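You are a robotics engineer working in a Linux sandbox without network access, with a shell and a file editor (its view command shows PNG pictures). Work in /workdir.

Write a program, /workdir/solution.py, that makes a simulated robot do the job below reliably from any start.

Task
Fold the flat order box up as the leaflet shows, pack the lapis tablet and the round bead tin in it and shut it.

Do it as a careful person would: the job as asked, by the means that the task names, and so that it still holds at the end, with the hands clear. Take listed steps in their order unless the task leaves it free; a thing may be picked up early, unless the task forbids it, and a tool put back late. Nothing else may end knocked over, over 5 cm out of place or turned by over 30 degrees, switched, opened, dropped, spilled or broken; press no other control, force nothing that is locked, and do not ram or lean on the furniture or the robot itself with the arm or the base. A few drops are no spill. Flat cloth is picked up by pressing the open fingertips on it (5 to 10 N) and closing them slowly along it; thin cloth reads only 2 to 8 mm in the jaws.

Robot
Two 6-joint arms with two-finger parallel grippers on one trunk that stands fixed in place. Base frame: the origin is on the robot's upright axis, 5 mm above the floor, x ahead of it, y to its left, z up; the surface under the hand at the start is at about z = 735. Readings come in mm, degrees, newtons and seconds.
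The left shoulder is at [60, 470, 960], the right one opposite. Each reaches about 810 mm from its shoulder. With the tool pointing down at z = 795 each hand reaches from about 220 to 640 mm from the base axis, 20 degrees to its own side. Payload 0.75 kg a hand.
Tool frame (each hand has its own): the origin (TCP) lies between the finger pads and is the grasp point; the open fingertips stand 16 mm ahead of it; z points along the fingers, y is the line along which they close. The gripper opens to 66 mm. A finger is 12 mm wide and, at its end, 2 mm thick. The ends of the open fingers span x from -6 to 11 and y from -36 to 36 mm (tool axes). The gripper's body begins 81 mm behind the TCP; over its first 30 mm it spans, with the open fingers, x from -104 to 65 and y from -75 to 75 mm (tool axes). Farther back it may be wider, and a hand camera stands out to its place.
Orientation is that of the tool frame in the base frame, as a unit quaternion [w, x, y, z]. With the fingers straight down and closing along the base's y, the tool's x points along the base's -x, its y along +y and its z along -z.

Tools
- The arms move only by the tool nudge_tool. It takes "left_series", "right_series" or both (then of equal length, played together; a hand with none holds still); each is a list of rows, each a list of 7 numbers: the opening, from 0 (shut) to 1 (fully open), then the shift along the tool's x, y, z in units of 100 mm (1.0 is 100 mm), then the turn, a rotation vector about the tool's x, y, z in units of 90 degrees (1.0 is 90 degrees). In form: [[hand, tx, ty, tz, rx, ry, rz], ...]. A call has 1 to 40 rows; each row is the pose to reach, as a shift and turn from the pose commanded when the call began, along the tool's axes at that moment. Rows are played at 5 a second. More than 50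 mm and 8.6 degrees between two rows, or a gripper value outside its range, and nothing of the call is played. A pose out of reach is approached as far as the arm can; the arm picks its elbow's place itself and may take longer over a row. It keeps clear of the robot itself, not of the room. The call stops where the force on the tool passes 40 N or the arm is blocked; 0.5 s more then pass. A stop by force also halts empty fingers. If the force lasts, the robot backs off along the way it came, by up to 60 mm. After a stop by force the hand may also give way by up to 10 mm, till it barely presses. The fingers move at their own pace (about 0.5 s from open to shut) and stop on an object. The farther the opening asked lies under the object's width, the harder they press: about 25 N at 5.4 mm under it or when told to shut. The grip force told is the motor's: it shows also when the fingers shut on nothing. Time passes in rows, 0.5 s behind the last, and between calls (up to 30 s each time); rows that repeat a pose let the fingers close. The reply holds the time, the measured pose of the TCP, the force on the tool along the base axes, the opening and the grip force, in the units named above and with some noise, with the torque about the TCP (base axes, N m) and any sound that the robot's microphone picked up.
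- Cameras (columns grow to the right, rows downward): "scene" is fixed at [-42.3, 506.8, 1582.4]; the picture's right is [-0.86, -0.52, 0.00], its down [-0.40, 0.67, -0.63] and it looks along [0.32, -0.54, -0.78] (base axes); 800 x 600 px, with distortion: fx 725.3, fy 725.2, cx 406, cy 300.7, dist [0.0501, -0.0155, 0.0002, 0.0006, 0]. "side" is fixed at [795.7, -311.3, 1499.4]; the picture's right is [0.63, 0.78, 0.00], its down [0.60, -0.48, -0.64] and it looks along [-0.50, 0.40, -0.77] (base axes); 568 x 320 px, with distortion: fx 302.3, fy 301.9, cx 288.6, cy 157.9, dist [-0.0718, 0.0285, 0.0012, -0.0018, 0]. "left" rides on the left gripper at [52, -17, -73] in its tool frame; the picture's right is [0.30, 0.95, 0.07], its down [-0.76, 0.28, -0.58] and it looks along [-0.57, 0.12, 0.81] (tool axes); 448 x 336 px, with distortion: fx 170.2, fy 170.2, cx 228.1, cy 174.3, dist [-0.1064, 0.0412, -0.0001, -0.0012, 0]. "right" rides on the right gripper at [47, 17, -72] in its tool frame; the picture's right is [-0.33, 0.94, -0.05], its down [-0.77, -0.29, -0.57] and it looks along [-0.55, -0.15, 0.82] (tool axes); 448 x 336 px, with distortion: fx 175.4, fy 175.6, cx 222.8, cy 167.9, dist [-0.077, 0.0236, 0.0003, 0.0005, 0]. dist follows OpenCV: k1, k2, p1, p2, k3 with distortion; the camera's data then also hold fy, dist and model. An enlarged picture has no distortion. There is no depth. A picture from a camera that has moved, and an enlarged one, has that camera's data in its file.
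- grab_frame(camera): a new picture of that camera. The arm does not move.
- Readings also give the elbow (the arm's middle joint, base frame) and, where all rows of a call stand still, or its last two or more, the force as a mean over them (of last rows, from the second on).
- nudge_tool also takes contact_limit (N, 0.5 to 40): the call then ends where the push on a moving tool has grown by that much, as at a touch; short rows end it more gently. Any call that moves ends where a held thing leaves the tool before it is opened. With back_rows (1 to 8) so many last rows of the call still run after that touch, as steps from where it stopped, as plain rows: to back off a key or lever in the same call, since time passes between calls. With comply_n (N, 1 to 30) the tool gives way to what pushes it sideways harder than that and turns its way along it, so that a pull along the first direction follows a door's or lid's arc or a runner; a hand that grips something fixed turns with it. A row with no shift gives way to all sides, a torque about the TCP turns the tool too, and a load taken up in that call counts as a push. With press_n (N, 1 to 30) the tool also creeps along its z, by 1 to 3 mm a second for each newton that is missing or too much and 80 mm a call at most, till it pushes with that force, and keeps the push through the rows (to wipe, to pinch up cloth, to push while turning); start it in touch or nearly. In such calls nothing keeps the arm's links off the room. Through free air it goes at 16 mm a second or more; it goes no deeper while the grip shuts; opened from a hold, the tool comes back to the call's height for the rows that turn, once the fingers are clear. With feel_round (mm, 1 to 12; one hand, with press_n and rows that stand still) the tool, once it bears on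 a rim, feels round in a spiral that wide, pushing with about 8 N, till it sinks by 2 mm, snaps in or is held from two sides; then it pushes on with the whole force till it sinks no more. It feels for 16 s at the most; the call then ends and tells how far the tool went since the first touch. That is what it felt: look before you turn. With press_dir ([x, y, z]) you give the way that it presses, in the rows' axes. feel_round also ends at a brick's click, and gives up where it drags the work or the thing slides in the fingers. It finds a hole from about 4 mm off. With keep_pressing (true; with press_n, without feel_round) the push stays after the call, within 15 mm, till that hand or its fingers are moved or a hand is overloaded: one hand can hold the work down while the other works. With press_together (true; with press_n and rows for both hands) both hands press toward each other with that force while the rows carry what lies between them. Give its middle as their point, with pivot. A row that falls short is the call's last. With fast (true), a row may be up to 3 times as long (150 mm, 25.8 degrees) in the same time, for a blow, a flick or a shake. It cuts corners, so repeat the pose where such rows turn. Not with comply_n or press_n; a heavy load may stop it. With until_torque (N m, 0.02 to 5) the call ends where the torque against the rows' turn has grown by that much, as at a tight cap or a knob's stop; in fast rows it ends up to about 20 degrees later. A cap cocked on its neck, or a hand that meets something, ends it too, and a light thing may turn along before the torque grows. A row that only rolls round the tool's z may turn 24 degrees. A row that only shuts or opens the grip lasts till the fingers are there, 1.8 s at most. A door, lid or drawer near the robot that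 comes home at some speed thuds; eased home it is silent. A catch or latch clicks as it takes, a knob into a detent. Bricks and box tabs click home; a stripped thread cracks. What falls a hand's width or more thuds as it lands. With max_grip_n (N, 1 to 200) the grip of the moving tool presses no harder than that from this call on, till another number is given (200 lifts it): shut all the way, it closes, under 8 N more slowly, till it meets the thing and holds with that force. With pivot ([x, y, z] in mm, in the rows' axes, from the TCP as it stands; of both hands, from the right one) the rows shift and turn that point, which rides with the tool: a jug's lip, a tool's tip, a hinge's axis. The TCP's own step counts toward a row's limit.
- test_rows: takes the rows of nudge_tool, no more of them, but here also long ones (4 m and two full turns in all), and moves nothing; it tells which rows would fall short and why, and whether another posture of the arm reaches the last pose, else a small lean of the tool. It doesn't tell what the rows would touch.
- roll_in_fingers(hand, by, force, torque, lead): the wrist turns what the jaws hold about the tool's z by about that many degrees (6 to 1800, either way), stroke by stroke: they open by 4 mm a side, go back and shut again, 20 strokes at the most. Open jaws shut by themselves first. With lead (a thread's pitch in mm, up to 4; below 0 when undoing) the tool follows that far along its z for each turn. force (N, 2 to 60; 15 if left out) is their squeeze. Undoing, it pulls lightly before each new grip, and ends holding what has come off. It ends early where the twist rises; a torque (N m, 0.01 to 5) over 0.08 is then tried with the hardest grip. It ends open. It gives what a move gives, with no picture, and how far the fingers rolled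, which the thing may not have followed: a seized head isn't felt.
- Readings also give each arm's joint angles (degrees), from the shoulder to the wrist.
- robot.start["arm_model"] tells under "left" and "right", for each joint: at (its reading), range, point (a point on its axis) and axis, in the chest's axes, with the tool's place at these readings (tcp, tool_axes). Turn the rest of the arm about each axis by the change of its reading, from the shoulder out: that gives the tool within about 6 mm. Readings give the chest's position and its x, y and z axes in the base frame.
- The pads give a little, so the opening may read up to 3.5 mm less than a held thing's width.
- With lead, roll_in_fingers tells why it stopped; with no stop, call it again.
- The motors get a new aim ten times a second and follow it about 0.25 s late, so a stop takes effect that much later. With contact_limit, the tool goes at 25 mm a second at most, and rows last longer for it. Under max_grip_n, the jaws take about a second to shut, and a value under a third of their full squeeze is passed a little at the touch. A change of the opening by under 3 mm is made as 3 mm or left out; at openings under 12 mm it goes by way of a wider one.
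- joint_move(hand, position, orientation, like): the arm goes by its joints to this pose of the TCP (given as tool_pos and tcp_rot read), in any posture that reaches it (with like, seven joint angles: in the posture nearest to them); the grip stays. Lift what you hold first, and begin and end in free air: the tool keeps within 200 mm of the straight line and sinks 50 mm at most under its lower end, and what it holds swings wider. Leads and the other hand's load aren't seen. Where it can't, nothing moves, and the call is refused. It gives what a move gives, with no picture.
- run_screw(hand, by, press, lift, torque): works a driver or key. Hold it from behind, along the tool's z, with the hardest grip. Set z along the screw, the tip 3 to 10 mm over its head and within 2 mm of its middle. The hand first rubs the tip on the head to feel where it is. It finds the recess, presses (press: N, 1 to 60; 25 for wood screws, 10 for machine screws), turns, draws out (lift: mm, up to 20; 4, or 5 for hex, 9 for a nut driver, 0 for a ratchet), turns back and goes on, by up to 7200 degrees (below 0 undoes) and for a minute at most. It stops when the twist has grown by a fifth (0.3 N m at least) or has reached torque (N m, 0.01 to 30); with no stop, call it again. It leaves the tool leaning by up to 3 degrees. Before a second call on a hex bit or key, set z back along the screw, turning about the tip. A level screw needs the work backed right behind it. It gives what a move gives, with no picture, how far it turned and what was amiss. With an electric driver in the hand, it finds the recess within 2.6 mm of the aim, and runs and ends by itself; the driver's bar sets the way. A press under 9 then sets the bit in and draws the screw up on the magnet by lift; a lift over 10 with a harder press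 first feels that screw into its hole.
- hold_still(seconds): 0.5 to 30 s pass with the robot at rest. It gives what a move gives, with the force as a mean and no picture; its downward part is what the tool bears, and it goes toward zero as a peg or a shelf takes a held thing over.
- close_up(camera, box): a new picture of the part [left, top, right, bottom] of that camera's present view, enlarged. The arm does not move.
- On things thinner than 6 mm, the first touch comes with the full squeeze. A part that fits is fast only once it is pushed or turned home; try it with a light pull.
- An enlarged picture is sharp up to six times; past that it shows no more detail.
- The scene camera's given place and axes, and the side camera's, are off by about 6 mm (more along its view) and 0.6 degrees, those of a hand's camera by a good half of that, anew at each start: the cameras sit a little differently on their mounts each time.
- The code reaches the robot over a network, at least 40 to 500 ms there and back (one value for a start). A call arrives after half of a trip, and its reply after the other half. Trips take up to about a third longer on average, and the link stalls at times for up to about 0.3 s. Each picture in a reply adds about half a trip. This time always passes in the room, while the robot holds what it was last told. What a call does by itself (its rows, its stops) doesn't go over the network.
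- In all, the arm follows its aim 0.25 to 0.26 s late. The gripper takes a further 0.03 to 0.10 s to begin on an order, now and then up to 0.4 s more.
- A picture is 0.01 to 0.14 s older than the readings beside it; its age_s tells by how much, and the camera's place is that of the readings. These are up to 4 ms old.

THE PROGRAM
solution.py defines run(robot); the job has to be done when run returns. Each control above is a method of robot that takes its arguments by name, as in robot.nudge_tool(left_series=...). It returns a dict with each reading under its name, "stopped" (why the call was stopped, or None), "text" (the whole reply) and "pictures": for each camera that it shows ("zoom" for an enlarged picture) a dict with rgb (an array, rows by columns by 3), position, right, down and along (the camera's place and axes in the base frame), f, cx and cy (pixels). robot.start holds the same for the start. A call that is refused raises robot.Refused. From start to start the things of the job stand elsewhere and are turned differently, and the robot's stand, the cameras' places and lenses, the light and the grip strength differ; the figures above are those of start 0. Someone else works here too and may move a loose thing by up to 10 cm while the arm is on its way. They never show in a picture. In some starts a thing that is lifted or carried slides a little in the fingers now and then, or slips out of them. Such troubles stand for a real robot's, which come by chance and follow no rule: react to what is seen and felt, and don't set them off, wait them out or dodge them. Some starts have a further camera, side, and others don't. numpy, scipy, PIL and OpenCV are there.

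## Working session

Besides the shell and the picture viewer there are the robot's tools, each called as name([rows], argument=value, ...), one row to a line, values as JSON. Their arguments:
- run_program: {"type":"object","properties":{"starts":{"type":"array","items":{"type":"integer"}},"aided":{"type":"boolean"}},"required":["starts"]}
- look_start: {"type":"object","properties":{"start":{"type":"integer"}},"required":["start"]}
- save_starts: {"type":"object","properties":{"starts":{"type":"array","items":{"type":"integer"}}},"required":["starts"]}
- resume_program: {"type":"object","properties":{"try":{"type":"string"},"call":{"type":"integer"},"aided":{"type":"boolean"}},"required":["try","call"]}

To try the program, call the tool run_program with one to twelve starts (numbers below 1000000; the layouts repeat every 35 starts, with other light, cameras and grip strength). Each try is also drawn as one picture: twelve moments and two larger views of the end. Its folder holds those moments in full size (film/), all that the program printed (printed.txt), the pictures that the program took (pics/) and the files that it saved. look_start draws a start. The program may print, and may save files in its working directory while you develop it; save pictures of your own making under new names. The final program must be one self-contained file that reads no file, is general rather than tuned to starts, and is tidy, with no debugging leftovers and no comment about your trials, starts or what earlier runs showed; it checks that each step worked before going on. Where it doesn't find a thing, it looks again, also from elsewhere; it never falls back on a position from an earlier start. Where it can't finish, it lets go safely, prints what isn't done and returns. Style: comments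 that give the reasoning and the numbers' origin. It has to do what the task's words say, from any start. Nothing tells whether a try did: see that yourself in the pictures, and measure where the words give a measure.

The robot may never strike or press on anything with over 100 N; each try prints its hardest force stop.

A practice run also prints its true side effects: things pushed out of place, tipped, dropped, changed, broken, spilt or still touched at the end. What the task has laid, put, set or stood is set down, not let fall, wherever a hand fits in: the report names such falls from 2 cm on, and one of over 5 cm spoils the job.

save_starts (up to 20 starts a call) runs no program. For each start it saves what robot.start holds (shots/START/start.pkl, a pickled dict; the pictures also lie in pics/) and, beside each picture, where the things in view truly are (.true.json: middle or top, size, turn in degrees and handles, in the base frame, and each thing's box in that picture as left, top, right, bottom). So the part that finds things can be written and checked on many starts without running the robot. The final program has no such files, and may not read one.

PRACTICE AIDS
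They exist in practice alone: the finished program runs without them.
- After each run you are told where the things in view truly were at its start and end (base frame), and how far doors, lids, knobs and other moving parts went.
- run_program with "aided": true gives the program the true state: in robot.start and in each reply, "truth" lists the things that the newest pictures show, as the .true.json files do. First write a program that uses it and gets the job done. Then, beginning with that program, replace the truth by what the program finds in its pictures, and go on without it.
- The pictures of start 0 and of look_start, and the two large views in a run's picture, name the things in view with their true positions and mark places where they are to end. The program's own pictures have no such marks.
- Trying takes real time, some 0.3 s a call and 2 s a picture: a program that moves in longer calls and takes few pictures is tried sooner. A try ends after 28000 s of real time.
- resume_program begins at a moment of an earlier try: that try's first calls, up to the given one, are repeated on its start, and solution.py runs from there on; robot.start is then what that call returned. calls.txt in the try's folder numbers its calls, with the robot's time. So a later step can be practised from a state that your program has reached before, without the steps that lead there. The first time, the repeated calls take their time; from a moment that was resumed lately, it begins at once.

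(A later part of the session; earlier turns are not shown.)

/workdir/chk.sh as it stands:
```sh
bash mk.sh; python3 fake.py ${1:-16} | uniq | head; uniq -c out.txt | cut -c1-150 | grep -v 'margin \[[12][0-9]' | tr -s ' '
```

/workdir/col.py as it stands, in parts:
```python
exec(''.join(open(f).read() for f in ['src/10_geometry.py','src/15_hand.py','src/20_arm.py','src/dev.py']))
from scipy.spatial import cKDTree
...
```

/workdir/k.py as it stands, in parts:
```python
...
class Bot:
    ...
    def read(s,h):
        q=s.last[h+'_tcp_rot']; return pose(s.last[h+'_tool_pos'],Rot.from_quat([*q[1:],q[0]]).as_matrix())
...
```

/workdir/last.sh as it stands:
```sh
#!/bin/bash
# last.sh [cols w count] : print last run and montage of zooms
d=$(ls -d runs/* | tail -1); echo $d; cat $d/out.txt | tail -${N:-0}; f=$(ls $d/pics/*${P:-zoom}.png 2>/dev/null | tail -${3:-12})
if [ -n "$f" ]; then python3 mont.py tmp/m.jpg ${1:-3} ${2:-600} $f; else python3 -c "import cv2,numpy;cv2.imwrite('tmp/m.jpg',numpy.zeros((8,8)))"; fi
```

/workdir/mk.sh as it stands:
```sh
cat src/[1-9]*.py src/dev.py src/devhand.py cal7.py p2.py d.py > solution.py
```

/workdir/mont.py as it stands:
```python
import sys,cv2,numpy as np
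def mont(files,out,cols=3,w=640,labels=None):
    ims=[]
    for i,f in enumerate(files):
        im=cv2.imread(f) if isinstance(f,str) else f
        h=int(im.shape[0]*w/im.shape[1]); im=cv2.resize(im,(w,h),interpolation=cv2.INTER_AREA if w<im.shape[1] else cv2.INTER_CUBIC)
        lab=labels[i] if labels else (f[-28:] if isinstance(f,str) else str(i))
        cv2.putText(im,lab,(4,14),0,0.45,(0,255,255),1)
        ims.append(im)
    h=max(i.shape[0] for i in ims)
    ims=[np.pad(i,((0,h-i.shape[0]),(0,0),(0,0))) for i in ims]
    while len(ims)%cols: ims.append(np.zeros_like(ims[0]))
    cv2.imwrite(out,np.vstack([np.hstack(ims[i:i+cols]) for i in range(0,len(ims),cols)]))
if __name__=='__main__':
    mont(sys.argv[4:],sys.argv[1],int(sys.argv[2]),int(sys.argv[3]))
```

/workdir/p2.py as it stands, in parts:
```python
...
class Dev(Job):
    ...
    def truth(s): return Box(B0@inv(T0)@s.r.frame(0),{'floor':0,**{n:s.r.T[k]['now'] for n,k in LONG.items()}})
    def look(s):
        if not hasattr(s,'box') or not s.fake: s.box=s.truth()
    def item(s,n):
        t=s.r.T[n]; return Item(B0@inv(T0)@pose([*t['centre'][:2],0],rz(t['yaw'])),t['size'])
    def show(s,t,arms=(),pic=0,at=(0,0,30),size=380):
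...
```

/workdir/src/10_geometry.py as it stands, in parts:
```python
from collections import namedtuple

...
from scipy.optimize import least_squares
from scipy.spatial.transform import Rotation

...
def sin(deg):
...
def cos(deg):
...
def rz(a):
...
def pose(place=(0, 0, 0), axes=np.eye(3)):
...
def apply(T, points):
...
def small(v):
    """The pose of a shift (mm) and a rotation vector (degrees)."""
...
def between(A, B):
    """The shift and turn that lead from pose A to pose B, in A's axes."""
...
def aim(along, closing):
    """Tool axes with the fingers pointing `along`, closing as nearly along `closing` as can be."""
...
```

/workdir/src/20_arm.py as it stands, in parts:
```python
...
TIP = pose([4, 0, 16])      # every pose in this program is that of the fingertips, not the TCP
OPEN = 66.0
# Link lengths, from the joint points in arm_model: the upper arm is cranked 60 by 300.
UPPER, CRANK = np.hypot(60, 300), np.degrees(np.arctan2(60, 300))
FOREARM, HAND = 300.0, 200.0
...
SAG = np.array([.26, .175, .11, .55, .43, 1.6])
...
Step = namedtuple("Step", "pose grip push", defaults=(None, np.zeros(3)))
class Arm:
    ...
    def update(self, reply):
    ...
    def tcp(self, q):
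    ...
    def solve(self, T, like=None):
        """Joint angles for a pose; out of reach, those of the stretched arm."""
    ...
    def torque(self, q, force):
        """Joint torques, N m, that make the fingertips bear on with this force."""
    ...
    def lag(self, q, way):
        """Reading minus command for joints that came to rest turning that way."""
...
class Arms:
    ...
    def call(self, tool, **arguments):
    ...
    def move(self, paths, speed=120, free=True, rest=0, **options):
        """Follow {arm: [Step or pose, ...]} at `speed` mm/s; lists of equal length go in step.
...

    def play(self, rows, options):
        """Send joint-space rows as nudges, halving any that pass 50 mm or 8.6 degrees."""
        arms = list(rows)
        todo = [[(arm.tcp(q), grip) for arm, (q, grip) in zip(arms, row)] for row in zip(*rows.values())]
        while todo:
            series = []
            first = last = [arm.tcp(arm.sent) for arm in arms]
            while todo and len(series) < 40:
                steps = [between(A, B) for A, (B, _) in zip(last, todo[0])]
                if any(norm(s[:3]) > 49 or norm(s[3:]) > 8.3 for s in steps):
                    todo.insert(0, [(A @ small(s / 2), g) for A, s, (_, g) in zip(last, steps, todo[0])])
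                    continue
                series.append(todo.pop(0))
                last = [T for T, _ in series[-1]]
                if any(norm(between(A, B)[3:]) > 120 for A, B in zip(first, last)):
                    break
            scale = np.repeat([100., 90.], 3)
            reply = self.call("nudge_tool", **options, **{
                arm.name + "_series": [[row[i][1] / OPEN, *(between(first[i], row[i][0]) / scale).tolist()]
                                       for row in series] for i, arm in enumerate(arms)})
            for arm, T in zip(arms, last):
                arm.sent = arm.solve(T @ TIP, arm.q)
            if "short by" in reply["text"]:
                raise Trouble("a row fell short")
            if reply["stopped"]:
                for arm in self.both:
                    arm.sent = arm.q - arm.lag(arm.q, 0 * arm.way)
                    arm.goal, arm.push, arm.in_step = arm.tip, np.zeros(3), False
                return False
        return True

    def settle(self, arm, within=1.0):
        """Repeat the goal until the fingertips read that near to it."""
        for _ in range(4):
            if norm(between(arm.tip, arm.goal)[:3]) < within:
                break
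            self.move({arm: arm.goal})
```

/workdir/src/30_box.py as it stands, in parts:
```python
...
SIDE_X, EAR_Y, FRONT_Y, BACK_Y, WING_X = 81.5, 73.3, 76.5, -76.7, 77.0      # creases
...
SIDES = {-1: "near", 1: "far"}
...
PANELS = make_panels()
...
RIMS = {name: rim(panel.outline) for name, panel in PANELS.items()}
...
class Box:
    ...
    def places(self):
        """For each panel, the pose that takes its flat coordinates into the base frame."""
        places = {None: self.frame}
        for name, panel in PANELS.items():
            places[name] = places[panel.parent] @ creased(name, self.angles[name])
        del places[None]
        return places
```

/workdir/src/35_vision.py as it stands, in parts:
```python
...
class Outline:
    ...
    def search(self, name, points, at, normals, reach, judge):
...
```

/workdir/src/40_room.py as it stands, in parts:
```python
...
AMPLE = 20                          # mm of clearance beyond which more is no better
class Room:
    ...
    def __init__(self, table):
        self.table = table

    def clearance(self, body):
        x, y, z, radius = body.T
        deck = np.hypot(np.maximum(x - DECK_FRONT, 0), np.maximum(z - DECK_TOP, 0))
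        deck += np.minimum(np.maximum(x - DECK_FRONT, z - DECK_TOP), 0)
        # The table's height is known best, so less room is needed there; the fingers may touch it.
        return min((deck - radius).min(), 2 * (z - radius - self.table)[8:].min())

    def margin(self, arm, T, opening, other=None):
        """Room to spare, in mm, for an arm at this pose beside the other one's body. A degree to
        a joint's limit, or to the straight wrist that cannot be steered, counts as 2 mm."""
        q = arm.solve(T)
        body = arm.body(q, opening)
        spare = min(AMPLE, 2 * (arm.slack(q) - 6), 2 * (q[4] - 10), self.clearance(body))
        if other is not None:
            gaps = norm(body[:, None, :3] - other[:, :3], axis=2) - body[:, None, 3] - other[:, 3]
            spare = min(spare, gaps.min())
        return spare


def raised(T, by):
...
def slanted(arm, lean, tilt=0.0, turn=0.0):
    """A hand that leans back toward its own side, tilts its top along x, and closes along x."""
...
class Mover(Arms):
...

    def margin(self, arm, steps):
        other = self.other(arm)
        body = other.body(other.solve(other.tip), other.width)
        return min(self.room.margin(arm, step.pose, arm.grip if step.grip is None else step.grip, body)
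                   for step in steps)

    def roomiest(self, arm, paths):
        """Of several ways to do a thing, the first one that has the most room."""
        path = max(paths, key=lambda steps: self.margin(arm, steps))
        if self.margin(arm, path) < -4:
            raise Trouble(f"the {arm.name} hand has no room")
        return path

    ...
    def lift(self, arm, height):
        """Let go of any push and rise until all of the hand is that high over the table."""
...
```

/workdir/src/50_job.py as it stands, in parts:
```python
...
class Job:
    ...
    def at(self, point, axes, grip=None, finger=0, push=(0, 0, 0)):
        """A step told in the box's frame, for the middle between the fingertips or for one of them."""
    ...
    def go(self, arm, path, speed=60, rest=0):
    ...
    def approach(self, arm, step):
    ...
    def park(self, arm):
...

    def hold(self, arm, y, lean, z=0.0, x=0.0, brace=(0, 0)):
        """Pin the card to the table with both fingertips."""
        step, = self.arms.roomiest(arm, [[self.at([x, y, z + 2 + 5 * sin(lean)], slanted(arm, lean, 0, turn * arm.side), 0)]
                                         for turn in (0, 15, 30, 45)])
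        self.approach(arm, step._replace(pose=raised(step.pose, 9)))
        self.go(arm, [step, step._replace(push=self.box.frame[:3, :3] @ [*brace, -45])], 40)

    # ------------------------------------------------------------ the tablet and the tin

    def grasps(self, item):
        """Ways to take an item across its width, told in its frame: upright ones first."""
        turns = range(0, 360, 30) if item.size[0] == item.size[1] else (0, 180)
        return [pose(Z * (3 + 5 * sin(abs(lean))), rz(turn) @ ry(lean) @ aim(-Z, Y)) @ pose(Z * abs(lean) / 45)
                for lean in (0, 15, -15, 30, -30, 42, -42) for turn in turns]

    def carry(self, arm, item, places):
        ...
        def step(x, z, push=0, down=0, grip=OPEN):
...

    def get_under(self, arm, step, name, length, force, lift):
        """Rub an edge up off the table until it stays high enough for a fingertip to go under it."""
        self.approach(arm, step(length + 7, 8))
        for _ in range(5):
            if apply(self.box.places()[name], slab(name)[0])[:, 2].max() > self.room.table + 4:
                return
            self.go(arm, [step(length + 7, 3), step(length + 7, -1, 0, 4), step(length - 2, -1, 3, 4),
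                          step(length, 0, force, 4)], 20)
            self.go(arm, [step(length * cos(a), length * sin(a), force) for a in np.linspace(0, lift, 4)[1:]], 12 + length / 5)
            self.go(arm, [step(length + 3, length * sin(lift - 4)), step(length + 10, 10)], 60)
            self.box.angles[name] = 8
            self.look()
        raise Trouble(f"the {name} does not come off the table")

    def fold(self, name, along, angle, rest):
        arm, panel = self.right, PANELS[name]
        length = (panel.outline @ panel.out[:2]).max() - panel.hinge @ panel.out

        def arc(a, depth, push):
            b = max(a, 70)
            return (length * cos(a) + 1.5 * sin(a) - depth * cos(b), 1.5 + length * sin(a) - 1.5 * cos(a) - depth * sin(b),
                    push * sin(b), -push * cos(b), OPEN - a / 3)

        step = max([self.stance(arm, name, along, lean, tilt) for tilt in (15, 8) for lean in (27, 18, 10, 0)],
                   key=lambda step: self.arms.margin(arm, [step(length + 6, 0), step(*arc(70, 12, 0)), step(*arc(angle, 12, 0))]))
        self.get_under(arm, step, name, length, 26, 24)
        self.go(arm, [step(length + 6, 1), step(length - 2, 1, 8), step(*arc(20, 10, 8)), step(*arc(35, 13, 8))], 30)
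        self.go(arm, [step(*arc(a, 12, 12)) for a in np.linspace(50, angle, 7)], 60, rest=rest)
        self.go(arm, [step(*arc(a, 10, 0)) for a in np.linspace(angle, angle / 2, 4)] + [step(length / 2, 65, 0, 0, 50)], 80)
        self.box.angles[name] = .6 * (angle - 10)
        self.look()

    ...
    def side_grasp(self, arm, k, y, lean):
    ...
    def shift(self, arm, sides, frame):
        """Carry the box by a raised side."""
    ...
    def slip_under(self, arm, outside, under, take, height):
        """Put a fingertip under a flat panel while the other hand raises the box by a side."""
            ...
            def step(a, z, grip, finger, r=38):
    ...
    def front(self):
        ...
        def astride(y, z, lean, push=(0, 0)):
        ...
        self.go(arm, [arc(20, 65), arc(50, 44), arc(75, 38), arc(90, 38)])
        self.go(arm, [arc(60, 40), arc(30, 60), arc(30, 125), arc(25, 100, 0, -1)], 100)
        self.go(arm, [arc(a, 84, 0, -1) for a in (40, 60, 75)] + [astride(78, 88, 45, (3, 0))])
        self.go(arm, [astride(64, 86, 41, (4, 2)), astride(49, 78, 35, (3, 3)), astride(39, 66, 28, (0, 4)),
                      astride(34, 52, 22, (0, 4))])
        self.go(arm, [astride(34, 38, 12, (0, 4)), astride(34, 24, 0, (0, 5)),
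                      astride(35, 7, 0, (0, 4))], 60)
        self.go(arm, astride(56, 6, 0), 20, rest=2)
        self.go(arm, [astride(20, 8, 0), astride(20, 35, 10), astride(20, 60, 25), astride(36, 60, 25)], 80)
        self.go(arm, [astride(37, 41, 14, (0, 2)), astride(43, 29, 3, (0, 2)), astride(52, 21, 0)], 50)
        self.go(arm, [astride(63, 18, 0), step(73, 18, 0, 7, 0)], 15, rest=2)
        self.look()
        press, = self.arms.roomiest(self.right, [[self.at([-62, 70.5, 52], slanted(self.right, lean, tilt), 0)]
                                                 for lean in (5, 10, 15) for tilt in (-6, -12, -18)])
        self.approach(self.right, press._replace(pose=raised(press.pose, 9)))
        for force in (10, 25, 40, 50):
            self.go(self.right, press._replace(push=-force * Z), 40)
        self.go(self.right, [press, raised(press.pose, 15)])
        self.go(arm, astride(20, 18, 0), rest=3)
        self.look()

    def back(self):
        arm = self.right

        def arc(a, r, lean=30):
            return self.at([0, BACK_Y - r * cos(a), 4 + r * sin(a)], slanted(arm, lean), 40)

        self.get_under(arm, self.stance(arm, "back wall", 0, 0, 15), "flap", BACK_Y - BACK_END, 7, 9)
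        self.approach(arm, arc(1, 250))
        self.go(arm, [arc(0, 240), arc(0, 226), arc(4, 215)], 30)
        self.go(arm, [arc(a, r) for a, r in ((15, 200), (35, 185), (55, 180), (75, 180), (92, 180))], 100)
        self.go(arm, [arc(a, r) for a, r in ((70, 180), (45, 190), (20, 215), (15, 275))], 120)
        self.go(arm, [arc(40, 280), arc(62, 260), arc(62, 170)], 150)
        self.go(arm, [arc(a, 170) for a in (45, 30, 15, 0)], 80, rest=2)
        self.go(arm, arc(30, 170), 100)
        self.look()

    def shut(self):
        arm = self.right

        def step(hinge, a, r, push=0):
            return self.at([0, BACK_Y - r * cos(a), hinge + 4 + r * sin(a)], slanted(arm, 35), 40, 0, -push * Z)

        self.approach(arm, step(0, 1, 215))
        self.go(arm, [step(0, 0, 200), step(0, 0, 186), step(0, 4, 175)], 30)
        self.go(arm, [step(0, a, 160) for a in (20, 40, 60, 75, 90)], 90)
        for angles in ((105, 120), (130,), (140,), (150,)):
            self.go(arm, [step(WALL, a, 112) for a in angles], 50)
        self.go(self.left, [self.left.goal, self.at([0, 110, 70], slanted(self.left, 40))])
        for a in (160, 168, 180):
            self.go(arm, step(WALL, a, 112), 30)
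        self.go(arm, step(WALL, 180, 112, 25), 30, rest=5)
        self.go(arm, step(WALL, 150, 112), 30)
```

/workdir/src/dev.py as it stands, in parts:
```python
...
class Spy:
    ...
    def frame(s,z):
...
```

```bash
cd /workdir && python3 - <<'E'
s=open('src/20_arm.py').read()
a=s.index('    def play(self'); b=s.index('    def settle(self')
s=s[:a]+'''    def play(self, rows, options):
        """Send joint-space rows as nudges, halving any that pass 50 mm or 8.6 degrees."""
        todo = [{arm: (arm.tcp(q), grip) for arm, (q, grip) in zip(rows, row)} for row in zip(*rows.values())]
        while todo:
            first = last = {arm: (arm.tcp(arm.sent), arm.grip) for arm in self.both}
            series = []
            while todo and len(series) < 40:
                steps = {arm: between(last[arm][0], T) for arm, (T, _) in todo[0].items()}
                if any(norm(s[:3]) > 49 or norm(s[3:]) > 8.3 for s in steps.values()):
                    todo.insert(0, {arm: (last[arm][0] @ small(s / 2), todo[0][arm][1]) for arm, s in steps.items()})
                    continue
                last = todo.pop(0)
                series.append({arm: [grip / OPEN, *(between(first[arm][0], T) / ROW_UNITS).tolist()]
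                               for arm, (T, grip) in last.items()})
                if any(norm(row[4:]) > 1.3 for row in series[-1].values()):
                    break       # a rotation vector wraps round at half a turn
            reply = self.call("nudge_tool", **options,
                              **{arm.name + "_series": [row[arm] for row in series] for arm in last})
            for arm, (T, _) in last.items():
                arm.sent = arm.solve(T @ TIP, arm.q)
            if reply["stopped"] or "short by" in reply["text"]:
                for arm in self.both:
                    arm.sent, arm.in_step = arm.q - arm.lag(arm.q, 0 * arm.way), False
                let_go = re.search(r"row (\\d+).*left the tool", reply["text"])
                if not let_go:
                    for arm in self.both:
                        arm.goal, arm.push = arm.tip, np.zeros(3)
                    return False
                # Card that gives way in the jaws stops a call like a lost load, and slackens both
                # hands. Go on: whoever carries something checks the grip afterwards.
                left = [{arm: (first[arm][0] @ small(row[1:] * ROW_UNITS), row[0] * OPEN) for arm, row in both.items()}
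                        for both in series[int(let_go[1]) - 1:]]
                todo = [{**first, **row} for row in left + todo]
        return True

'''+s[b:]
s=s.replace("OPEN = 66.0\n","OPEN = 66.0\nROW_UNITS = np.repeat([100., 90.], 3)\n")
open('src/20_arm.py','w').write(s)
s=open('src/10_geometry.py').read()
s=s.replace("from collections","import re\nfrom collections")
open('src/10_geometry.py','w').write(s)
s=open('src/50_job.py').read()
s=s.replace("self.go(arm, [astride(20, 8, 0), astride(20, 35, 10)","self.go(arm, astride(20, 8, 0), rest=1)\n        self.go(arm, [astride(20, 35, 10)")
open('src/50_job.py','w').write(s)
E
bash chk.sh
```

```text
 1 hands 14 [array([-8., -77., -88.]), array([-28., 30., -66.])]
 1 front | margin [8]
 2 | margin []
```

resume_program(try="040_start16", call=246, aided=true)

```text
start 16: the program ran to its end; ended at 409 s after 30 calls; force stops 0; side effects: order box front is still touched; order box inner is still touched; order box left side is still touched; picture: runs/049_start16/film.png
truly, at the start (base frame, mm): flat order box middle [427.0, -49.0, 750.0], turned 161.0 degrees; lapis tablet middle [497.0, 169.0, 757.0], turned -121.0 degrees; flat order box inside top [426.0, -51.0, 752.0], turned 161.0 degrees; round bead tin middle [468.0, 249.0, 758.0], turned -21.0 degrees; flat order box right front ear middle [361.0, 82.0, 750.0], turned to -0.0 degrees (shut 90.0, open 0.0); flat order box inner wall middle [478.0, 97.0, 750.0], turned to -0.0 degrees (shut 90.0, open 0.0); flat order box wall top middle [469.0, 72.0, 750.0], turned to -0.0 degrees (shut 90.0, open 0.0); flat order box front wall middle [460.0, 46.0, 750.0], turned to -0.0 degrees (shut 90.0, open 0.0); flat order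 box right back ear middle [294.0, -109.0, 750.0], turned to 0.0 degrees (shut 90.0, open 0.0); flat order box right side middle [327.0, -14.0, 750.0], turned to -0.0 degrees (shut 90.0, open 0.0); flat order box back wall middle [393.0, -144.0, 750.0], turned to -0.0 degrees (shut 90.0, open 0.0); flat order box right lid wing middle [270.0, -206.0, 750.0], turned to 0.0 degrees (shut 90.0, open 0.0); flat order box lid middle [361.0, -234.0, 750.0], turned to -0.0 degrees (shut 90.0, open 0.0); flat order box left front ear middle [560.0, 12.0, 750.0], turned to -0.0 degrees (shut 90.0, open 0.0); flat order box left back ear middle [493.0, -179.0, 750.0], turned to 0.0 degrees (shut 90.0, open 0.0); flat order box left side middle [526.0, -84.0, 750.0], turned to -0.0 degrees (shut 90.0, open 0.0)
truly, at the end (base frame, mm): flat order box middle [367.0, -27.0, 779.0], turned 164.0 degrees; lapis tablet middle [542.0, 313.0, 757.0], turned -1.0 degrees; flat order box inside top [366.0, -28.0, 781.0], turned 164.0 degrees; round bead tin middle [389.0, 346.0, 758.0], turned 0.0 degrees; flat order box left front ear middle [436.0, 32.0, 800.0], turned to 89.4 degrees (shut 90.0, open 0.0); flat order box left side middle [443.0, -46.0, 812.0], turned to 90.2 degrees (shut 90.0, open 0.0); flat order box left back ear middle [395.0, -111.0, 818.0], turned to 82.9 degrees (shut 90.0, open 0.0); flat order box inner wall middle [381.0, 38.0, 811.0], turned to 129.3 degrees (shut 90.0, open 0.0); flat order box front wall middle [387.0, 51.0, 794.0], turned to 85.4 degrees (shut 90.0, open 0.0); flat order box wall top middle [386.0, 57.0, 820.0], turned to 3.1 degrees (shut 90.0, open 0.0); flat order box right front ear middle [336.0, 61.0, 788.0], turned to 89.4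 degrees (shut 90.0, open 0.0); flat order box back wall middle [338.0, -123.0, 791.0], turned to -1.3 degrees (shut 90.0, open 0.0); flat order box right back ear middle [292.0, -79.0, 805.0], turned to 87.2 degrees (shut 90.0, open 0.0); flat order box right side middle [287.0, -1.0, 794.0], turned to 90.5 degrees (shut 90.0, open 0.0); flat order box left lid wing middle [401.0, -243.0, 810.0], turned to 0.3 degrees (shut 90.0, open 0.0); flat order box lid middle [311.0, -214.0, 799.0], turned to -0.4 degrees (shut 90.0, open 0.0)
truly, parts that move: flat order box right front ear turns from 90 (shut) to 0 (open) degrees: -0 at the start, -0 to 97.5 on the way, 89.4 at the end; flat order box inner wall turns from 90 (shut) to 0 (open) degrees: -0 at the start, -0 to 129.3 on the way, 129.3 at the end; flat order box wall top turns from 90 (shut) to 0 (open) degrees: -0 at the start, -0 to 96.3 on the way, 3.1 at the end; flat order box front wall turns from 90 (shut) to 0 (open) degrees: -0 at the start, -0 to 90.5 on the way, 85.4 at the end; flat order box right back ear turns from 90 (shut) to 0 (open) degrees: 0 at the start, 0 to 87.4 on the way, 87.2 at the end; flat order box right side turns from 90 (shut) to 0 (open) degrees: -0 at the start, -0 to 90.5 on the way, 90.5 at the end; flat order box back wall turns from 90 (shut) to 0 (open) degrees: -0 at the start, -1.3 to 0.4 on the way, -1.3 at the end; flat order box right lid wing turns from 90 (shut) to 0 (open) degrees: 0 at the start, 0 to 0 on the way, 0 at the end
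```

```bash
cd /workdir && N=19 bash last.sh 2 600 2
```

```text
runs/049_start16
20 front [0 -1 0] t0 Rs79 Rf90 Lf90 F90 T4 I3 |l [45.1 77.6 88.5] e[0 -1 1] w2 F[-6 5 2]
21 front [0 -1 0] t0 Rs85 Rf98 F90 T64 I22 |l [45.7 56.4 46.6] e[0 -1 4] w48 F[-5 5 6]
22 front [0 -1 0] t0 Rs90 Rf90 F88 T96 I38 |l [42.4 58. 3. ] e[-3 0 -4] w44 F[-2 0 3]
23 front [0 0 0] t0 F87 T50 I101 |l [42.7 63.4 2.8] e[-3 -4 -3] w30 F[10 -12 -6]
24 front [0 0 0] t0 Rs85 Rf88 F81 I50 |l [46.1 51.9 8.7] e[1 2 1] w60 F[-10 11 2]
25 front [-1 -1 1] t1 Ls91 Rf87 F72 T36 I78 |l [46.1 61.9 33.4] e[-1 4 -17] w51 F[14 -11 -5]
26 front [-2 0 0] t1 Rs90 Ls91 Rf90 F81 T3 I124 |l [45.6 62.3 25.1] e[-1 -3 4] w42 F[-9 9 4]
27 front [-2 0 0] t1 Rf89 |l [46.1 62.1 24.5] e[-1 -11 7] w41 F[10 -15 0]
 # 28 nudge_tool stopped in row 3 (right hand): the arm was blocked; the commanded pose is now the measured one stopped in row 3 (right hand): the arm was blocked; the commanded pose is now the measured one
 # 29 joint_move stopped (right hand): the arm was blocked; the commanded pose is now the measured one stopped (right hand): the arm was blocked; the commanded pose is now the measured one
 # 30 nudge_tool stopped in row 12 (right hand): the arm was blocked (hand on the other arm); the commanded pose is now the measured one the left wrist leant on something, up to 36 N|hardest press of base, trunk or arm so far: 36 N|stopped in row 12 (right hand): the arm was blocked (hand on the other arm); the commanded pose is now the measured one
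 File "solution.py", line 1003, in front
 self.approach(self.right, press._replace(pose=raised(press.pose, 9)))
 File "solution.py", line 839, in approach
 self.arms.travel(arm, step, self.headroom())
 File "solution.py", line 807, in travel
 raise Trouble(f"the {arm.name} hand met something on its way")
<run_path>.Trouble: the right hand met something on its way
[ WARN:0@0.010] global loadsave.cpp:1063 imwrite_ Unsupported depth image for selected encoder is fallbacked to CV_8U.
```

```bash
cd /workdir
python3 - <<'E'
s=open('src/50_job.py').read()
a=s.index("        self.go(arm, astride(20, 8, 0), rest=1)"); b=s.index("        self.go(arm, [astride(37, 41, 14")
s=s[:a]+'''        self.go(arm, step(96, 9, 0, OPEN, 1), rest=2)
        self.go(arm, [step(100, 36, 15, OPEN, 1), step(98, 38, 32, OPEN, 1), step(80, 38, 32, OPEN, 1), astride(38, 64, 30)], 80)
'''+s[b:]
s=s.replace("        self.look()\n        press,","        self.go(self.right, Step(self.right.goal, 30), rest=2)\n        self.look()\n        press,")
s=s.replace("astride(20, 18, 0), rest=3","step(96, 18, 0, OPEN, 1), rest=3")
open('src/50_job.py','w').write(s)
E
bash chk.sh
```

```text
 2 | margin []
```

resume_program(try="040_start16", call=246, aided=true)

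```text
start 16: the program ran to its end; ended at 429 s after 47 calls; force stops 0; side effects: the hand isn't clear of order box; picture: runs/050_start16/film.png
truly, at the start (base frame, mm): flat order box middle [427.0, -49.0, 750.0], turned 161.0 degrees; lapis tablet middle [497.0, 169.0, 757.0], turned -121.0 degrees; flat order box inside top [426.0, -51.0, 752.0], turned 161.0 degrees; round bead tin middle [468.0, 249.0, 758.0], turned -21.0 degrees; flat order box right front ear middle [361.0, 82.0, 750.0], turned to -0.0 degrees (shut 90.0, open 0.0); flat order box inner wall middle [478.0, 97.0, 750.0], turned to -0.0 degrees (shut 90.0, open 0.0); flat order box wall top middle [469.0, 72.0, 750.0], turned to -0.0 degrees (shut 90.0, open 0.0); flat order box front wall middle [460.0, 46.0, 750.0], turned to -0.0 degrees (shut 90.0, open 0.0); flat order box right back ear middle [294.0, -109.0, 750.0], turned to 0.0 degrees (shut 90.0, open 0.0); flat order box right side middle [327.0, -14.0, 750.0], turned to -0.0 degrees (shut 90.0, open 0.0); flat order box back wall middle [393.0, -144.0, 750.0], turned to -0.0 degrees (shut 90.0, open 0.0); flat order box right lid wing middle [270.0, -206.0, 750.0], turned to 0.0 degrees (shut 90.0, open 0.0); flat order box lid middle [361.0, -234.0, 750.0], turned to -0.0 degrees (shut 90.0, open 0.0); flat order box left front ear middle [560.0, 12.0, 750.0], turned to -0.0 degrees (shut 90.0, open 0.0); flat order box left back ear middle [493.0, -179.0, 750.0], turned to 0.0 degrees (shut 90.0, open 0.0); flat order box left side middle [526.0, -84.0, 750.0], turned to -0.0 degrees (shut 90.0, open 0.0)
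truly, at the end (base frame, mm): flat order box middle [421.0, 10.0, 750.0], turned -179.0 degrees; lapis tablet middle [542.0, 313.0, 757.0], turned -1.0 degrees; flat order box inside top [421.0, 8.0, 752.0], turned -179.0 degrees; round bead tin middle [389.0, 346.0, 758.0], turned 0.0 degrees; flat order box left front ear middle [471.0, 85.0, 773.0], turned to 89.6 degrees (shut 90.0, open 0.0); flat order box inner wall middle [419.0, 80.0, 776.0], turned to 101.0 degrees (shut 90.0, open 0.0); flat order box front wall middle [419.0, 87.0, 774.0], turned to 89.5 degrees (shut 90.0, open 0.0); flat order box wall top middle [419.0, 84.0, 799.0], turned to 77.9 degrees (shut 90.0, open 0.0); flat order box right front ear middle [367.0, 82.0, 775.0], turned to 89.6 degrees (shut 90.0, open 0.0); flat order box left side middle [502.0, 12.0, 774.0], turned to 91.4 degrees (shut 90.0, open 0.0); flat order box right side middle [339.0, 8.0, 774.0], turned to 88.7 degrees (shut 90.0, open 0.0); flat order box left back ear middle [477.0, -66.0, 773.0], turned to 81.3 degrees (shut 90.0, open 0.0); flat order box right back ear middle [367.0, -65.0, 775.0], turned to 87.2 degrees (shut 90.0, open 0.0); flat order box back wall middle [423.0, -91.0, 750.0], turned to -0.0 degrees (shut 90.0, open 0.0); flat order box lid middle [425.0, -186.0, 750.0], turned to 0.0 degrees (shut 90.0, open 0.0); flat order box left lid wing middle [520.0, -187.0, 750.0], turned to 0.1 degrees (shut 90.0, open 0.0)
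truly, parts that move: flat order box right front ear turns from 90 (shut) to 0 (open) degrees: -0 at the start, -0 to 97.4 on the way, 89.6 at the end; flat order box inner wall turns from 90 (shut) to 0 (open) degrees: -0 at the start, -0 to 107.8 on the way, 101 at the end; flat order box wall top turns from 90 (shut) to 0 (open) degrees: -0 at the start, -0 to 97.5 on the way, 77.9 at the end; flat order box front wall turns from 90 (shut) to 0 (open) degrees: -0 at the start, -0 to 90.5 on the way, 89.5 at the end; flat order box right back ear turns from 90 (shut) to 0 (open) degrees: 0 at the start, 0 to 87.4 on the way, 87.2 at the end; flat order box right side turns from 90 (shut) to 0 (open) degrees: -0 at the start, -0 to 90.5 on the way, 88.7 at the end; flat order box back wall turns from 90 (shut) to 0 (open) degrees: -0 at the start, -0.9 to -0 on the way, -0 at the end; flat order box right lid wing turns from 90 (shut) to 0 (open) degrees: 0 at the start, 0 to 0 on the way, 0 at the end
```

```bash
cd /workdir && N=19 bash last.sh 2 600 2
```

```text
runs/050_start16
27 front [0 -2 0] t0 Rs88 Rf89 F88 T77 I76 |l [44.4 66.8 20.8] e[0 -1 0] w25 F[-8 6 3]
28 front [1 -2 0] t0 F90 T72 I108 |l [44.4 73.9 21.1] e[0 -1 3] w8 F[-2 0 -1]
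29 front [1 -1 0] t0 Ls92 Lb81 |r [77. -22.5 6.9] e[-6 -6 -19] w30 F[-2 -2 -3]
38 front [1 1 0] t1 T74 I106 Bk-1 |r [-62.7 70.3 53. ] e[0 1 1] w0 F[1 5 18]
39 front [1 2 0] t0 Bk-0 |r [-62.5 69.1 52.9] e[1 0 1] w0 F[0 -1 15]
40 front [2 2 1] t0 T75 I105 |r [-62.4 69. 52.8] e[1 0 1] w0 F[-1 -4 21]
41 front [2 2 1] t0 T77 I103 |r [-62.4 68.8 52.5] e[1 -1 1] w0 F[2 2 25]
42 front [2 2 1] t0 T78 I102 |r [-61.3 71.7 72. ] e[2 2 5] w0 F[-2 -2 -4]
43 front [2 2 1] t0 I101 |l [44.4 63.1 13.2] e[0 2 -5] w66 F[-6 6 1]
43 [0 0 0] t0
 # 46 nudge_tool None right hand out of reach, approached as far as the arm can: row 2 (row 2: the arm would meet the other arm; short by 19.0 mm and 0.0 degrees)
 File "solution.py", line 1061, in f
 r=getattr(s.r,name)(**k); s.n+=1; s.eat(name,k,r); return r
Refused: it found no way there; nothing moved
```

```bash
cd /workdir
head -14 runs/050*/out.txt | tail -8; grep -c -i click runs/0[45]*/out.txt | grep -v ':0'
cat > d.py <<'E'
def steps(j,L,R):
    L.grip=7; R.grip=0; R.free=L.free=False
    L.sent=L.q-L.lag(L.q,0*L.way); R.push=-50*Z; R.sent=R.q-R.lag(R.q,0*R.way)+SAG*R.torque(R.q,R.push)
    for f,rest in((50,30),(60,5),(70,5),(70,30),(78,5),(0,3)):
        if not j.A.move({R:Step(R.goal,0,-f*Z)},30,free=False,rest=rest): break
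E
bash mk.sh
```

```text
20 front [0 -1 0] t0 Rs79 Rf90 Lf90 F89 T4 I3 |l [44.3 77.7 87.7] e[-1 -1 0] w2 F[-6 5 2]
21 front [0 -1 0] t0 Rs85 Rf97 F90 T64 I23 |l [45.8 56.7 46.2] e[1 -1 3] w48 F[-5 4 4]
22 front [0 -1 0] t0 Rs90 Rf92 T98 I37 |l [43.9 56. 6.5] e[-1 -2 0] w45 F[2 -3 4]
 # 23 nudge_tool stopped in row 5 (left hand): the held thing left the tool; the commanded pose is now the measured one stopped in row 5 (left hand): the held thing left the tool; the commanded pose is now the measured one
24 front [1 -2 0] t0 Rs89 Rf90 F89 T78 I89 |l [44.7 69.6 4.2] e[0 0 -2] w23 F[3 -5 -3]
25 front [1 -2 0] t0 Rs84 Rf84 Lf88 F58 T51 I48 |l [43.9 67.7 3.9] e[-1 3 -5] w66 F[-8 7 2]
26 front [1 -2 0] t0 Rs82 Rf88 Lf89 F84 T48 I46 |l [45.8 62.4 51.7] e[1 2 0] w47 F[-5 4 -2]
27 front [0 -2 0] t0 Rs88 Rf89 F88 T77 I76 |l [44.4 66.8 20.8] e[0 -1 0] w25 F[-8 6 3]
```

resume_program(try="050_start16", call=287, aided=true)

```text
start 16: the program ran to its end; ended at 448 s after 8 calls; force stops 0; side effects: order box front is still touched; order box inner is still touched; picture: runs/051_start16/film.png
truly, at the start (base frame, mm): flat order box middle [427.0, -49.0, 750.0], turned 161.0 degrees; lapis tablet middle [497.0, 169.0, 757.0], turned -121.0 degrees; flat order box inside top [426.0, -51.0, 752.0], turned 161.0 degrees; round bead tin middle [468.0, 249.0, 758.0], turned -21.0 degrees; flat order box right front ear middle [361.0, 82.0, 750.0], turned to -0.0 degrees (shut 90.0, open 0.0); flat order box inner wall middle [478.0, 97.0, 750.0], turned to -0.0 degrees (shut 90.0, open 0.0); flat order box wall top middle [469.0, 72.0, 750.0], turned to -0.0 degrees (shut 90.0, open 0.0); flat order box front wall middle [460.0, 46.0, 750.0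], turned to -0.0 degrees (shut 90.0, open 0.0); flat order box right back ear middle [294.0, -109.0, 750.0], turned to 0.0 degrees (shut 90.0, open 0.0); flat order box right side middle [327.0, -14.0, 750.0], turned to -0.0 degrees (shut 90.0, open 0.0); flat order box back wall middle [393.0, -144.0, 750.0], turned to -0.0 degrees (shut 90.0, open 0.0); flat order box right lid wing middle [270.0, -206.0, 750.0], turned to 0.0 degrees (shut 90.0, open 0.0); flat order box lid middle [361.0, -234.0, 750.0], turned to -0.0 degrees (shut 90.0, open 0.0); flat order box left front ear middle [560.0, 12.0, 750.0], turned to -0.0 degrees (shut 90.0, open 0.0); flat order box left back ear middle [493.0, -179.0, 750.0], turned to 0.0 degrees (shut 90.0, open 0.0); flat order box left side middle [526.0, -84.0, 750.0], turned to -0.0 degrees (shut 90.0, open 0.0)
truly, at the end (base frame, mm): flat order box middle [421.0, 10.0, 750.0], turned -179.0 degrees; lapis tablet middle [542.0, 313.0, 757.0], turned -1.0 degrees; flat order box inside top [421.0, 8.0, 752.0], turned -179.0 degrees; round bead tin middle [389.0, 346.0, 758.0], turned 0.0 degrees; flat order box left front ear middle [470.0, 84.0, 774.0], turned to 89.8 degrees (shut 90.0, open 0.0); flat order box right front ear middle [366.0, 82.0, 775.0], turned to 89.8 degrees (shut 90.0, open 0.0); flat order box inner wall middle [419.0, 80.0, 775.0], turned to 92.4 degrees (shut 90.0, open 0.0); flat order box front wall middle [419.0, 86.0, 775.0], turned to 90.2 degrees (shut 90.0, open 0.0); flat order box wall top middle [419.0, 82.0, 798.0], turned to 88.2 degrees (shut 90.0, open 0.0); flat order box left side middle [501.0, 12.0, 775.0], turned to 91.5 degrees (shut 90.0, open 0.0); flat order box right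 side middle [339.0, 8.0, 774.0], turned to 89.2 degrees (shut 90.0, open 0.0); flat order box right back ear middle [367.0, -66.0, 775.0], turned to 87.2 degrees (shut 90.0, open 0.0); flat order box left back ear middle [476.0, -66.0, 774.0], turned to 81.3 degrees (shut 90.0, open 0.0); flat order box back wall middle [423.0, -91.0, 750.0], turned to 0.0 degrees (shut 90.0, open 0.0); flat order box lid middle [425.0, -187.0, 750.0], turned to 0.0 degrees (shut 90.0, open 0.0); flat order box right lid wing middle [330.0, -192.0, 750.0], turned to 0.0 degrees (shut 90.0, open 0.0)
truly, parts that move: flat order box right front ear turns from 90 (shut) to 0 (open) degrees: -0 at the start, -0 to 97.4 on the way, 89.8 at the end; flat order box inner wall turns from 90 (shut) to 0 (open) degrees: -0 at the start, -0 to 107.8 on the way, 92.4 at the end; flat order box wall top turns from 90 (shut) to 0 (open) degrees: -0 at the start, -0 to 97.5 on the way, 88.2 at the end; flat order box front wall turns from 90 (shut) to 0 (open) degrees: -0 at the start, -0 to 90.5 on the way, 90.2 at the end; flat order box right back ear turns from 90 (shut) to 0 (open) degrees: 0 at the start, 0 to 87.4 on the way, 87.2 at the end; flat order box right side turns from 90 (shut) to 0 (open) degrees: -0 at the start, -0 to 90.5 on the way, 89.2 at the end; flat order box back wall turns from 90 (shut) to 0 (open) degrees: -0 at the start, -0.9 to -0 on the way, 0 at the end; flat order box right lid wing turns from 90 (shut) to 0 (open) degrees: 0 at the start, 0 to 0 on the way, 0 at the end
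```

```bash
cd /workdir && N=19 bash last.sh 2 600 2 2>/dev/null
```

```text
runs/051_start16
 # 3 nudge_tool None heard: click, click
3 steps [0 0 0] t0 Rs89 Ls92 Rf90 Lf90 Rb87 Lb81 F90 T80 I101 |r [-62.6 68.7 52.2] e[0 0 0] w0 F[1 2 26]
4 steps [0 0 0] t0 |r [-62.6 68.6 52.2] e[0 0 0] w0 F[-2 -8 31]
5 steps [0 0 0] t0 T81 I100 |r [-62.7 68.5 52.4] e[0 -1 0] w0 F[1 -3 36]
6 steps [0 0 0] t0 T84 I96 |r [-62.9 68.4 52. ] e[0 -1 -1] w0 F[-2 -3 36]
7 steps [0 0 0] t0 T87 I93 |r [-62.9 67.8 51.7] e[0 -1 -1] w0 F[-1 -4 38]
8 steps [0 0 0] t0 T88 I92 |r [-62.7 69. 52.6] e[0 0 0] w0 F[-3 -9 -1]
```

```bash
cd /workdir
python3 - <<'E'
s=open('src/50_job.py').read()
s=s.replace('''    def get_under(self, arm, step, name, length, force, lift):''','''    def get_under(self, arm, step, name, length, hold, force=26, lift=24):''')
s=s.replace('''                return
            self.go(arm, [step(length + 7, 3)''','''                return
            hold()
            self.go(arm, [step(length + 7, 3)''')
s=s.replace('''    def fold(self, name, along, angle, rest):
''','''    def fold(self, name, along, angle, rest, **holding):
''')
s=s.replace('''        def arc(a, depth, push):''','''        def hold():
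            if not self.left.push.any():
                self.hold(self.left, **holding)
                self.look()

        def arc(a, depth, push):''')
s=s.replace('''        self.get_under(arm, step, name, length, 26, 24)
        self.go(arm, [step(length + 6, 1), step(length - 2, 1, 8), step(*arc(20, 10, 8)), step(*arc(35, 13, 8))], 30)
''','''        self.get_under(arm, step, name, length, hold)
        self.go(arm, [step(length + 6, 1), step(length - 3, 1)], 30)
        hold()
        self.go(arm, [step(length - 3, 1, 8), step(*arc(20, 10, 8)), step(*arc(35, 13, 8))], 30)
''')
a=s.index('    def back(self'); b=s.index('    def shut(self')
s=s[:a]+'''    def back(self):
        arm = self.right

        def arc(a, r, lean=45, grip=40):
            return self.at([0, BACK_Y - r * cos(a), 2 + r * sin(a)], aim([0, sin(lean), -cos(lean)], Y), grip, -1)

        take, = self.arms.roomiest(self.left, [[self.side_grasp(self.left, k, -35, lean)] for lean in (10, 20) for k in SIDES])
        self.slip_under(arm, lambda: arc(.5, 243), lambda: arc(0, 218), take, 45)
        self.go(arm, [arc(a, 214) for a in (15, 30, 45)], 100)
        self.go(arm, [arc(60, 205), arc(75, 185), arc(90, 175)], 100)
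        self.go(arm, [arc(70, 180), arc(50, 190), arc(32, 215), arc(32, 265, 30, 0)], 150)
        self.go(arm, [arc(55, 260, 25, 0), arc(62, 220, 20, 0), arc(58, 170, 15, 0)], 150)
        self.go(arm, [arc(a, 170, 15, 0) for a in (45, 30, 15, 1)], 80, rest=2)
        self.go(arm, arc(25, 170, 15, 0), 100)
        self.go(self.left, Step(self.left.goal, 30), rest=2)
        self.look()

'''+s[b:]
open('src/50_job.py','w').write(s)
E
cat > d.py <<'E'
def steps(j,L,R):
    z=j.room.table
    if j.fake: j.box.frame=pose([420,12,z],rz(1)); j.box.angles.update({n:90 for n in PANELS if n.split()[-1] in('side','ear','top') or n in('front wall','inner wall')})
    else:
        for a in (L,R): a.sent=a.q-a.lag(a.q,0*a.way)
        j.A.move({R:pose([-30,-60,30])@R.goal}); j.go(L,Step(L.goal,40),rest=3)
    j.park(R); j.shift(L,SIDES,pose([410,115,z])); j.back()
    if j.fake: j.box.angles['back wall']=10
    j.park(L); j.fold('far wing',-205,160,25,y=-190,lean=27,x=-30); j.show('',pic=1,at=(0,-130,30),size=500)
    j.park(L); j.look(); j.fold('near wing',-205,160,25,y=-190,lean=27,x=30)
    j.park(L); j.look(); j.fold('flap',0,150,25,y=-150,lean=22); j.park(L); j.park(R); j.show('',pic=1,at=(0,-130,30),size=500)
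E
bash chk.sh
```

```text
 1 hands 1 [array([-98., 21., -112.]), array([-37., 69., -104.])]
 1 fold | margin [6]
 1 hands 2 [array([-114., 28., -142.]), array([-37., 77., -99.])]
 1 fold | margin [-3]
 1 | margin []
 1 hands 2 [array([-114., 28., -142.]), array([-37., 77., -99.])]
 1 self.hold(self.left, **holding)
 1 File "solution.py", line 846, in hold
 1 step, = self.arms.roomiest(arm, [[self.at([x, y, z + 2 + 5 * sin(lean)], slanted(arm, lean, 0, turn * arm.side), 0)]
 1 for turn in (0, 15, 30, 45)])
 1 File "solution.py", line 769, in roomiest
 1 raise Trouble(f"the {arm.name} hand has no room")
 1 <run_path>.Trouble: the left hand has no room
 1 
```

```bash
cd /workdir && python3 - <<'E'
s=open('src/40_room.py').read()
s=s.replace('''        self.table = table

''','''        self.table = table
        self.card = np.zeros((0, 3))    # points along the box's edges

''')
s=s.replace('''        return min((deck - radius).min(), 2 * (z - radius - self.table)[8:].min())''','''        card = cdist(body[8:, :3], self.card) - radius[8:, None]
        return min((deck - radius).min(), 2 * (z - radius - self.table)[8:].min(), card.min(initial=AMPLE))''')
s=s.replace("gaps = norm(body[:, None, :3] - other[:, :3], axis=2) - body","gaps = cdist(body[:, :3], other[:, :3]) - body")
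s=s.replace('''    def margin(self, arm, steps):
        other = self.other(arm)
        body = other.body(other.solve(other.tip), other.width)
''','''    def margin(self, arm, steps, beside=()):
        """Room to spare along a path, with the other hand where it is or at any step `beside`."""
        other = self.other(arm)
        body = np.vstack([other.body(other.solve(T), other.width) for T in [other.tip] + [s.pose for s in beside]])
''')
s=s.replace('''    def roomiest(self, arm, paths):''','''    def roomiest(self, arm, paths, beside=()):''')
s=s.replace("self.margin(arm, steps))\n        if self.margin(arm, path) < -4","self.margin(arm, steps, beside))\n        if self.margin(arm, path, beside) < -4")
open('src/40_room.py','w').write(s)
s=open('src/10_geometry.py').read()
s=s.replace("from scipy.spatial.transform","from scipy.spatial.distance import cdist\nfrom scipy.spatial.transform")
open('src/10_geometry.py','w').write(s)
s=open('src/30_box.py').read()
s=s.replace('''        return places

''','''        return places

    def edges(self):
        return np.vstack([apply(T, RIMS[name][0][::3]) for name, T in self.places().items()])

''')
open('src/30_box.py','w').write(s)
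s=open('src/50_job.py').read()
a=s.index('    def hold(self'); b=s.index('    # ------------------------------------------------------------ the tablet')
s=s[:a]+'''    def hold(self, arm, x, y, brace=(0, 0), beside=()):
        """Pin the card to the table with both fingertips."""
        step, = self.arms.roomiest(arm, [[self.at([x, y, 4], slanted(arm, lean, 0, turn * arm.side) @ rz(roll), 0)]
                                         for roll in (0, 45, -45, 90, -90) for lean in (36, 28, 20)
                                         for turn in (0, 20, 40)], beside)
        self.approach(arm, step._replace(pose=raised(step.pose, 9 + max(0, BACK_Y - y) * sin(self.box.angles["back wall"]))))
        self.go(arm, [step, step._replace(push=self.box.frame[:3, :3] @ [*brace, -45])], 40)

'''+s[b:]
s=s.replace("self.hold(self.left, **holding)","self.hold(self.left, **holding, beside=[step(*arc(a, 12, 0)) for a in (90, angle)])")
open('src/50_job.py','w').write(s)
s=open('p2.py').read()
s=s.replace("s.box=s.truth()\n","s.box=s.truth()\n        s.room.card=s.box.edges()\n")
open('p2.py','w').write(s)
s=open('d.py').read()
s=s.replace("y=-190,lean=27","y=-185").replace("y=-150,lean=22","y=-150,x=0")
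open('d.py','w').write(s)
E
bash chk.sh
```

```text
 1 | margin []
 1 hold | margin [2]
 1 hands 13 [array([-90., -28., -112.]), array([-37., -77., -99.])]
 1 fold | margin [6]
 1 | margin []
```

resume_program(try="051_start16", call=295, aided=true)

```text
start 16: the program ran to its end; ended at 636 s after 109 calls; force stops 0; side effects: none; picture: runs/052_start16/film.png
truly, at the start (base frame, mm): flat order box middle [427.0, -49.0, 750.0], turned 161.0 degrees; lapis tablet middle [497.0, 169.0, 757.0], turned -121.0 degrees; flat order box inside top [426.0, -51.0, 752.0], turned 161.0 degrees; round bead tin middle [468.0, 249.0, 758.0], turned -21.0 degrees; flat order box right front ear middle [361.0, 82.0, 750.0], turned to -0.0 degrees (shut 90.0, open 0.0); flat order box inner wall middle [478.0, 97.0, 750.0], turned to -0.0 degrees (shut 90.0, open 0.0); flat order box wall top middle [469.0, 72.0, 750.0], turned to -0.0 degrees (shut 90.0, open 0.0); flat order box front wall middle [460.0, 46.0, 750.0], turned to -0.0 degrees (shut 90.0, open 0.0); flat order box right back ear middle [294.0, -109.0, 750.0], turned to 0.0 degrees (shut 90.0, open 0.0); flat order box right side middle [327.0, -14.0, 750.0], turned to -0.0 degrees (shut 90.0, open 0.0); flat order box back wall middle [393.0, -144.0, 750.0], turned to -0.0 degrees (shut 90.0, open 0.0); flat order box right lid wing middle [270.0, -206.0, 750.0], turned to 0.0 degrees (shut 90.0, open 0.0); flat order box lid middle [361.0, -234.0, 750.0], turned to -0.0 degrees (shut 90.0, open 0.0); flat order box left front ear middle [560.0, 12.0, 750.0], turned to -0.0 degrees (shut 90.0, open 0.0); flat order box left back ear middle [493.0, -179.0, 750.0], turned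 to 0.0 degrees (shut 90.0, open 0.0); flat order box left side middle [526.0, -84.0, 750.0], turned to -0.0 degrees (shut 90.0, open 0.0)
truly, at the end (base frame, mm): flat order box middle [408.0, 110.0, 750.0], turned 179.0 degrees; lapis tablet middle [542.0, 313.0, 757.0], turned -1.0 degrees; flat order box inside top [408.0, 108.0, 752.0], turned 179.0 degrees; round bead tin middle [389.0, 346.0, 758.0], turned 0.0 degrees; flat order box right front ear middle [357.0, 184.0, 775.0], turned to 89.6 degrees (shut 90.0, open 0.0); flat order box wall top middle [410.0, 183.0, 798.0], turned to 86.9 degrees (shut 90.0, open 0.0); flat order box front wall middle [410.0, 186.0, 774.0], turned to 89.4 degrees (shut 90.0, open 0.0); flat order box inner wall middle [410.0, 179.0, 775.0], turned to 92.2 degrees (shut 90.0, open 0.0); flat order box lid flap middle [401.0, -149.0, 810.0], turned to 89.6 degrees (shut 90.0, open 0.0); flat order box left front ear middle [462.0, 182.0, 775.0], turned to 89.6 degrees (shut 90.0, open 0.0); flat order box right side middle [326.0, 112.0, 774.0], turned to 89.2 degrees (shut 90.0, open 0.0); flat order box right lid wing middle [328.0, -81.0, 793.0], turned to 97.3 degrees (shut 90.0, open 0.0); flat order box lid middle [403.0, -84.0, 774.0], turned to 5.5 degrees (shut 90.0, open 0.0); flat order box left side middle [490.0, 108.0, 774.0], turned to 89.0 degrees (shut 90.0, open 0.0); flat order box right back ear middle [351.0, 37.0, 775.0], turned to 87.1 degrees (shut 90.0, open 0.0); flat order box left lid wing middle [498.0, -89.0, 775.0], turned to 1.4 degrees (shut 90.0, open 0.0)
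truly, parts that move: flat order box right front ear turns from 90 (shut) to 0 (open) degrees: -0 at the start, -0 to 90 on the way, 89.6 at the end; flat order box inner wall turns from 90 (shut) to 0 (open) degrees: -0 at the start, -0 to 103.3 on the way, 92.2 at the end; flat order box wall top turns from 90 (shut) to 0 (open) degrees: -0 at the start, -0 to 88.2 on the way, 86.9 at the end; flat order box front wall turns from 90 (shut) to 0 (open) degrees: -0 at the start, -0 to 90.5 on the way, 89.4 at the end; flat order box right back ear turns from 90 (shut) to 0 (open) degrees: 0 at the start, 0 to 88.3 on the way, 87.1 at the end; flat order box right side turns from 90 (shut) to 0 (open) degrees: -0 at the start, -0 to 91.6 on the way, 89.2 at the end; flat order box back wall turns from 90 (shut) to 0 (open) degrees: -0 at the start, -3.1 to 50.6 on the way, 8.3 at the end; flat order box right lid wing turns from 90 (shut) to 0 (open) degrees: 0 at the start, -0.1 to 166.8 on the way, 97.3 at the end
```

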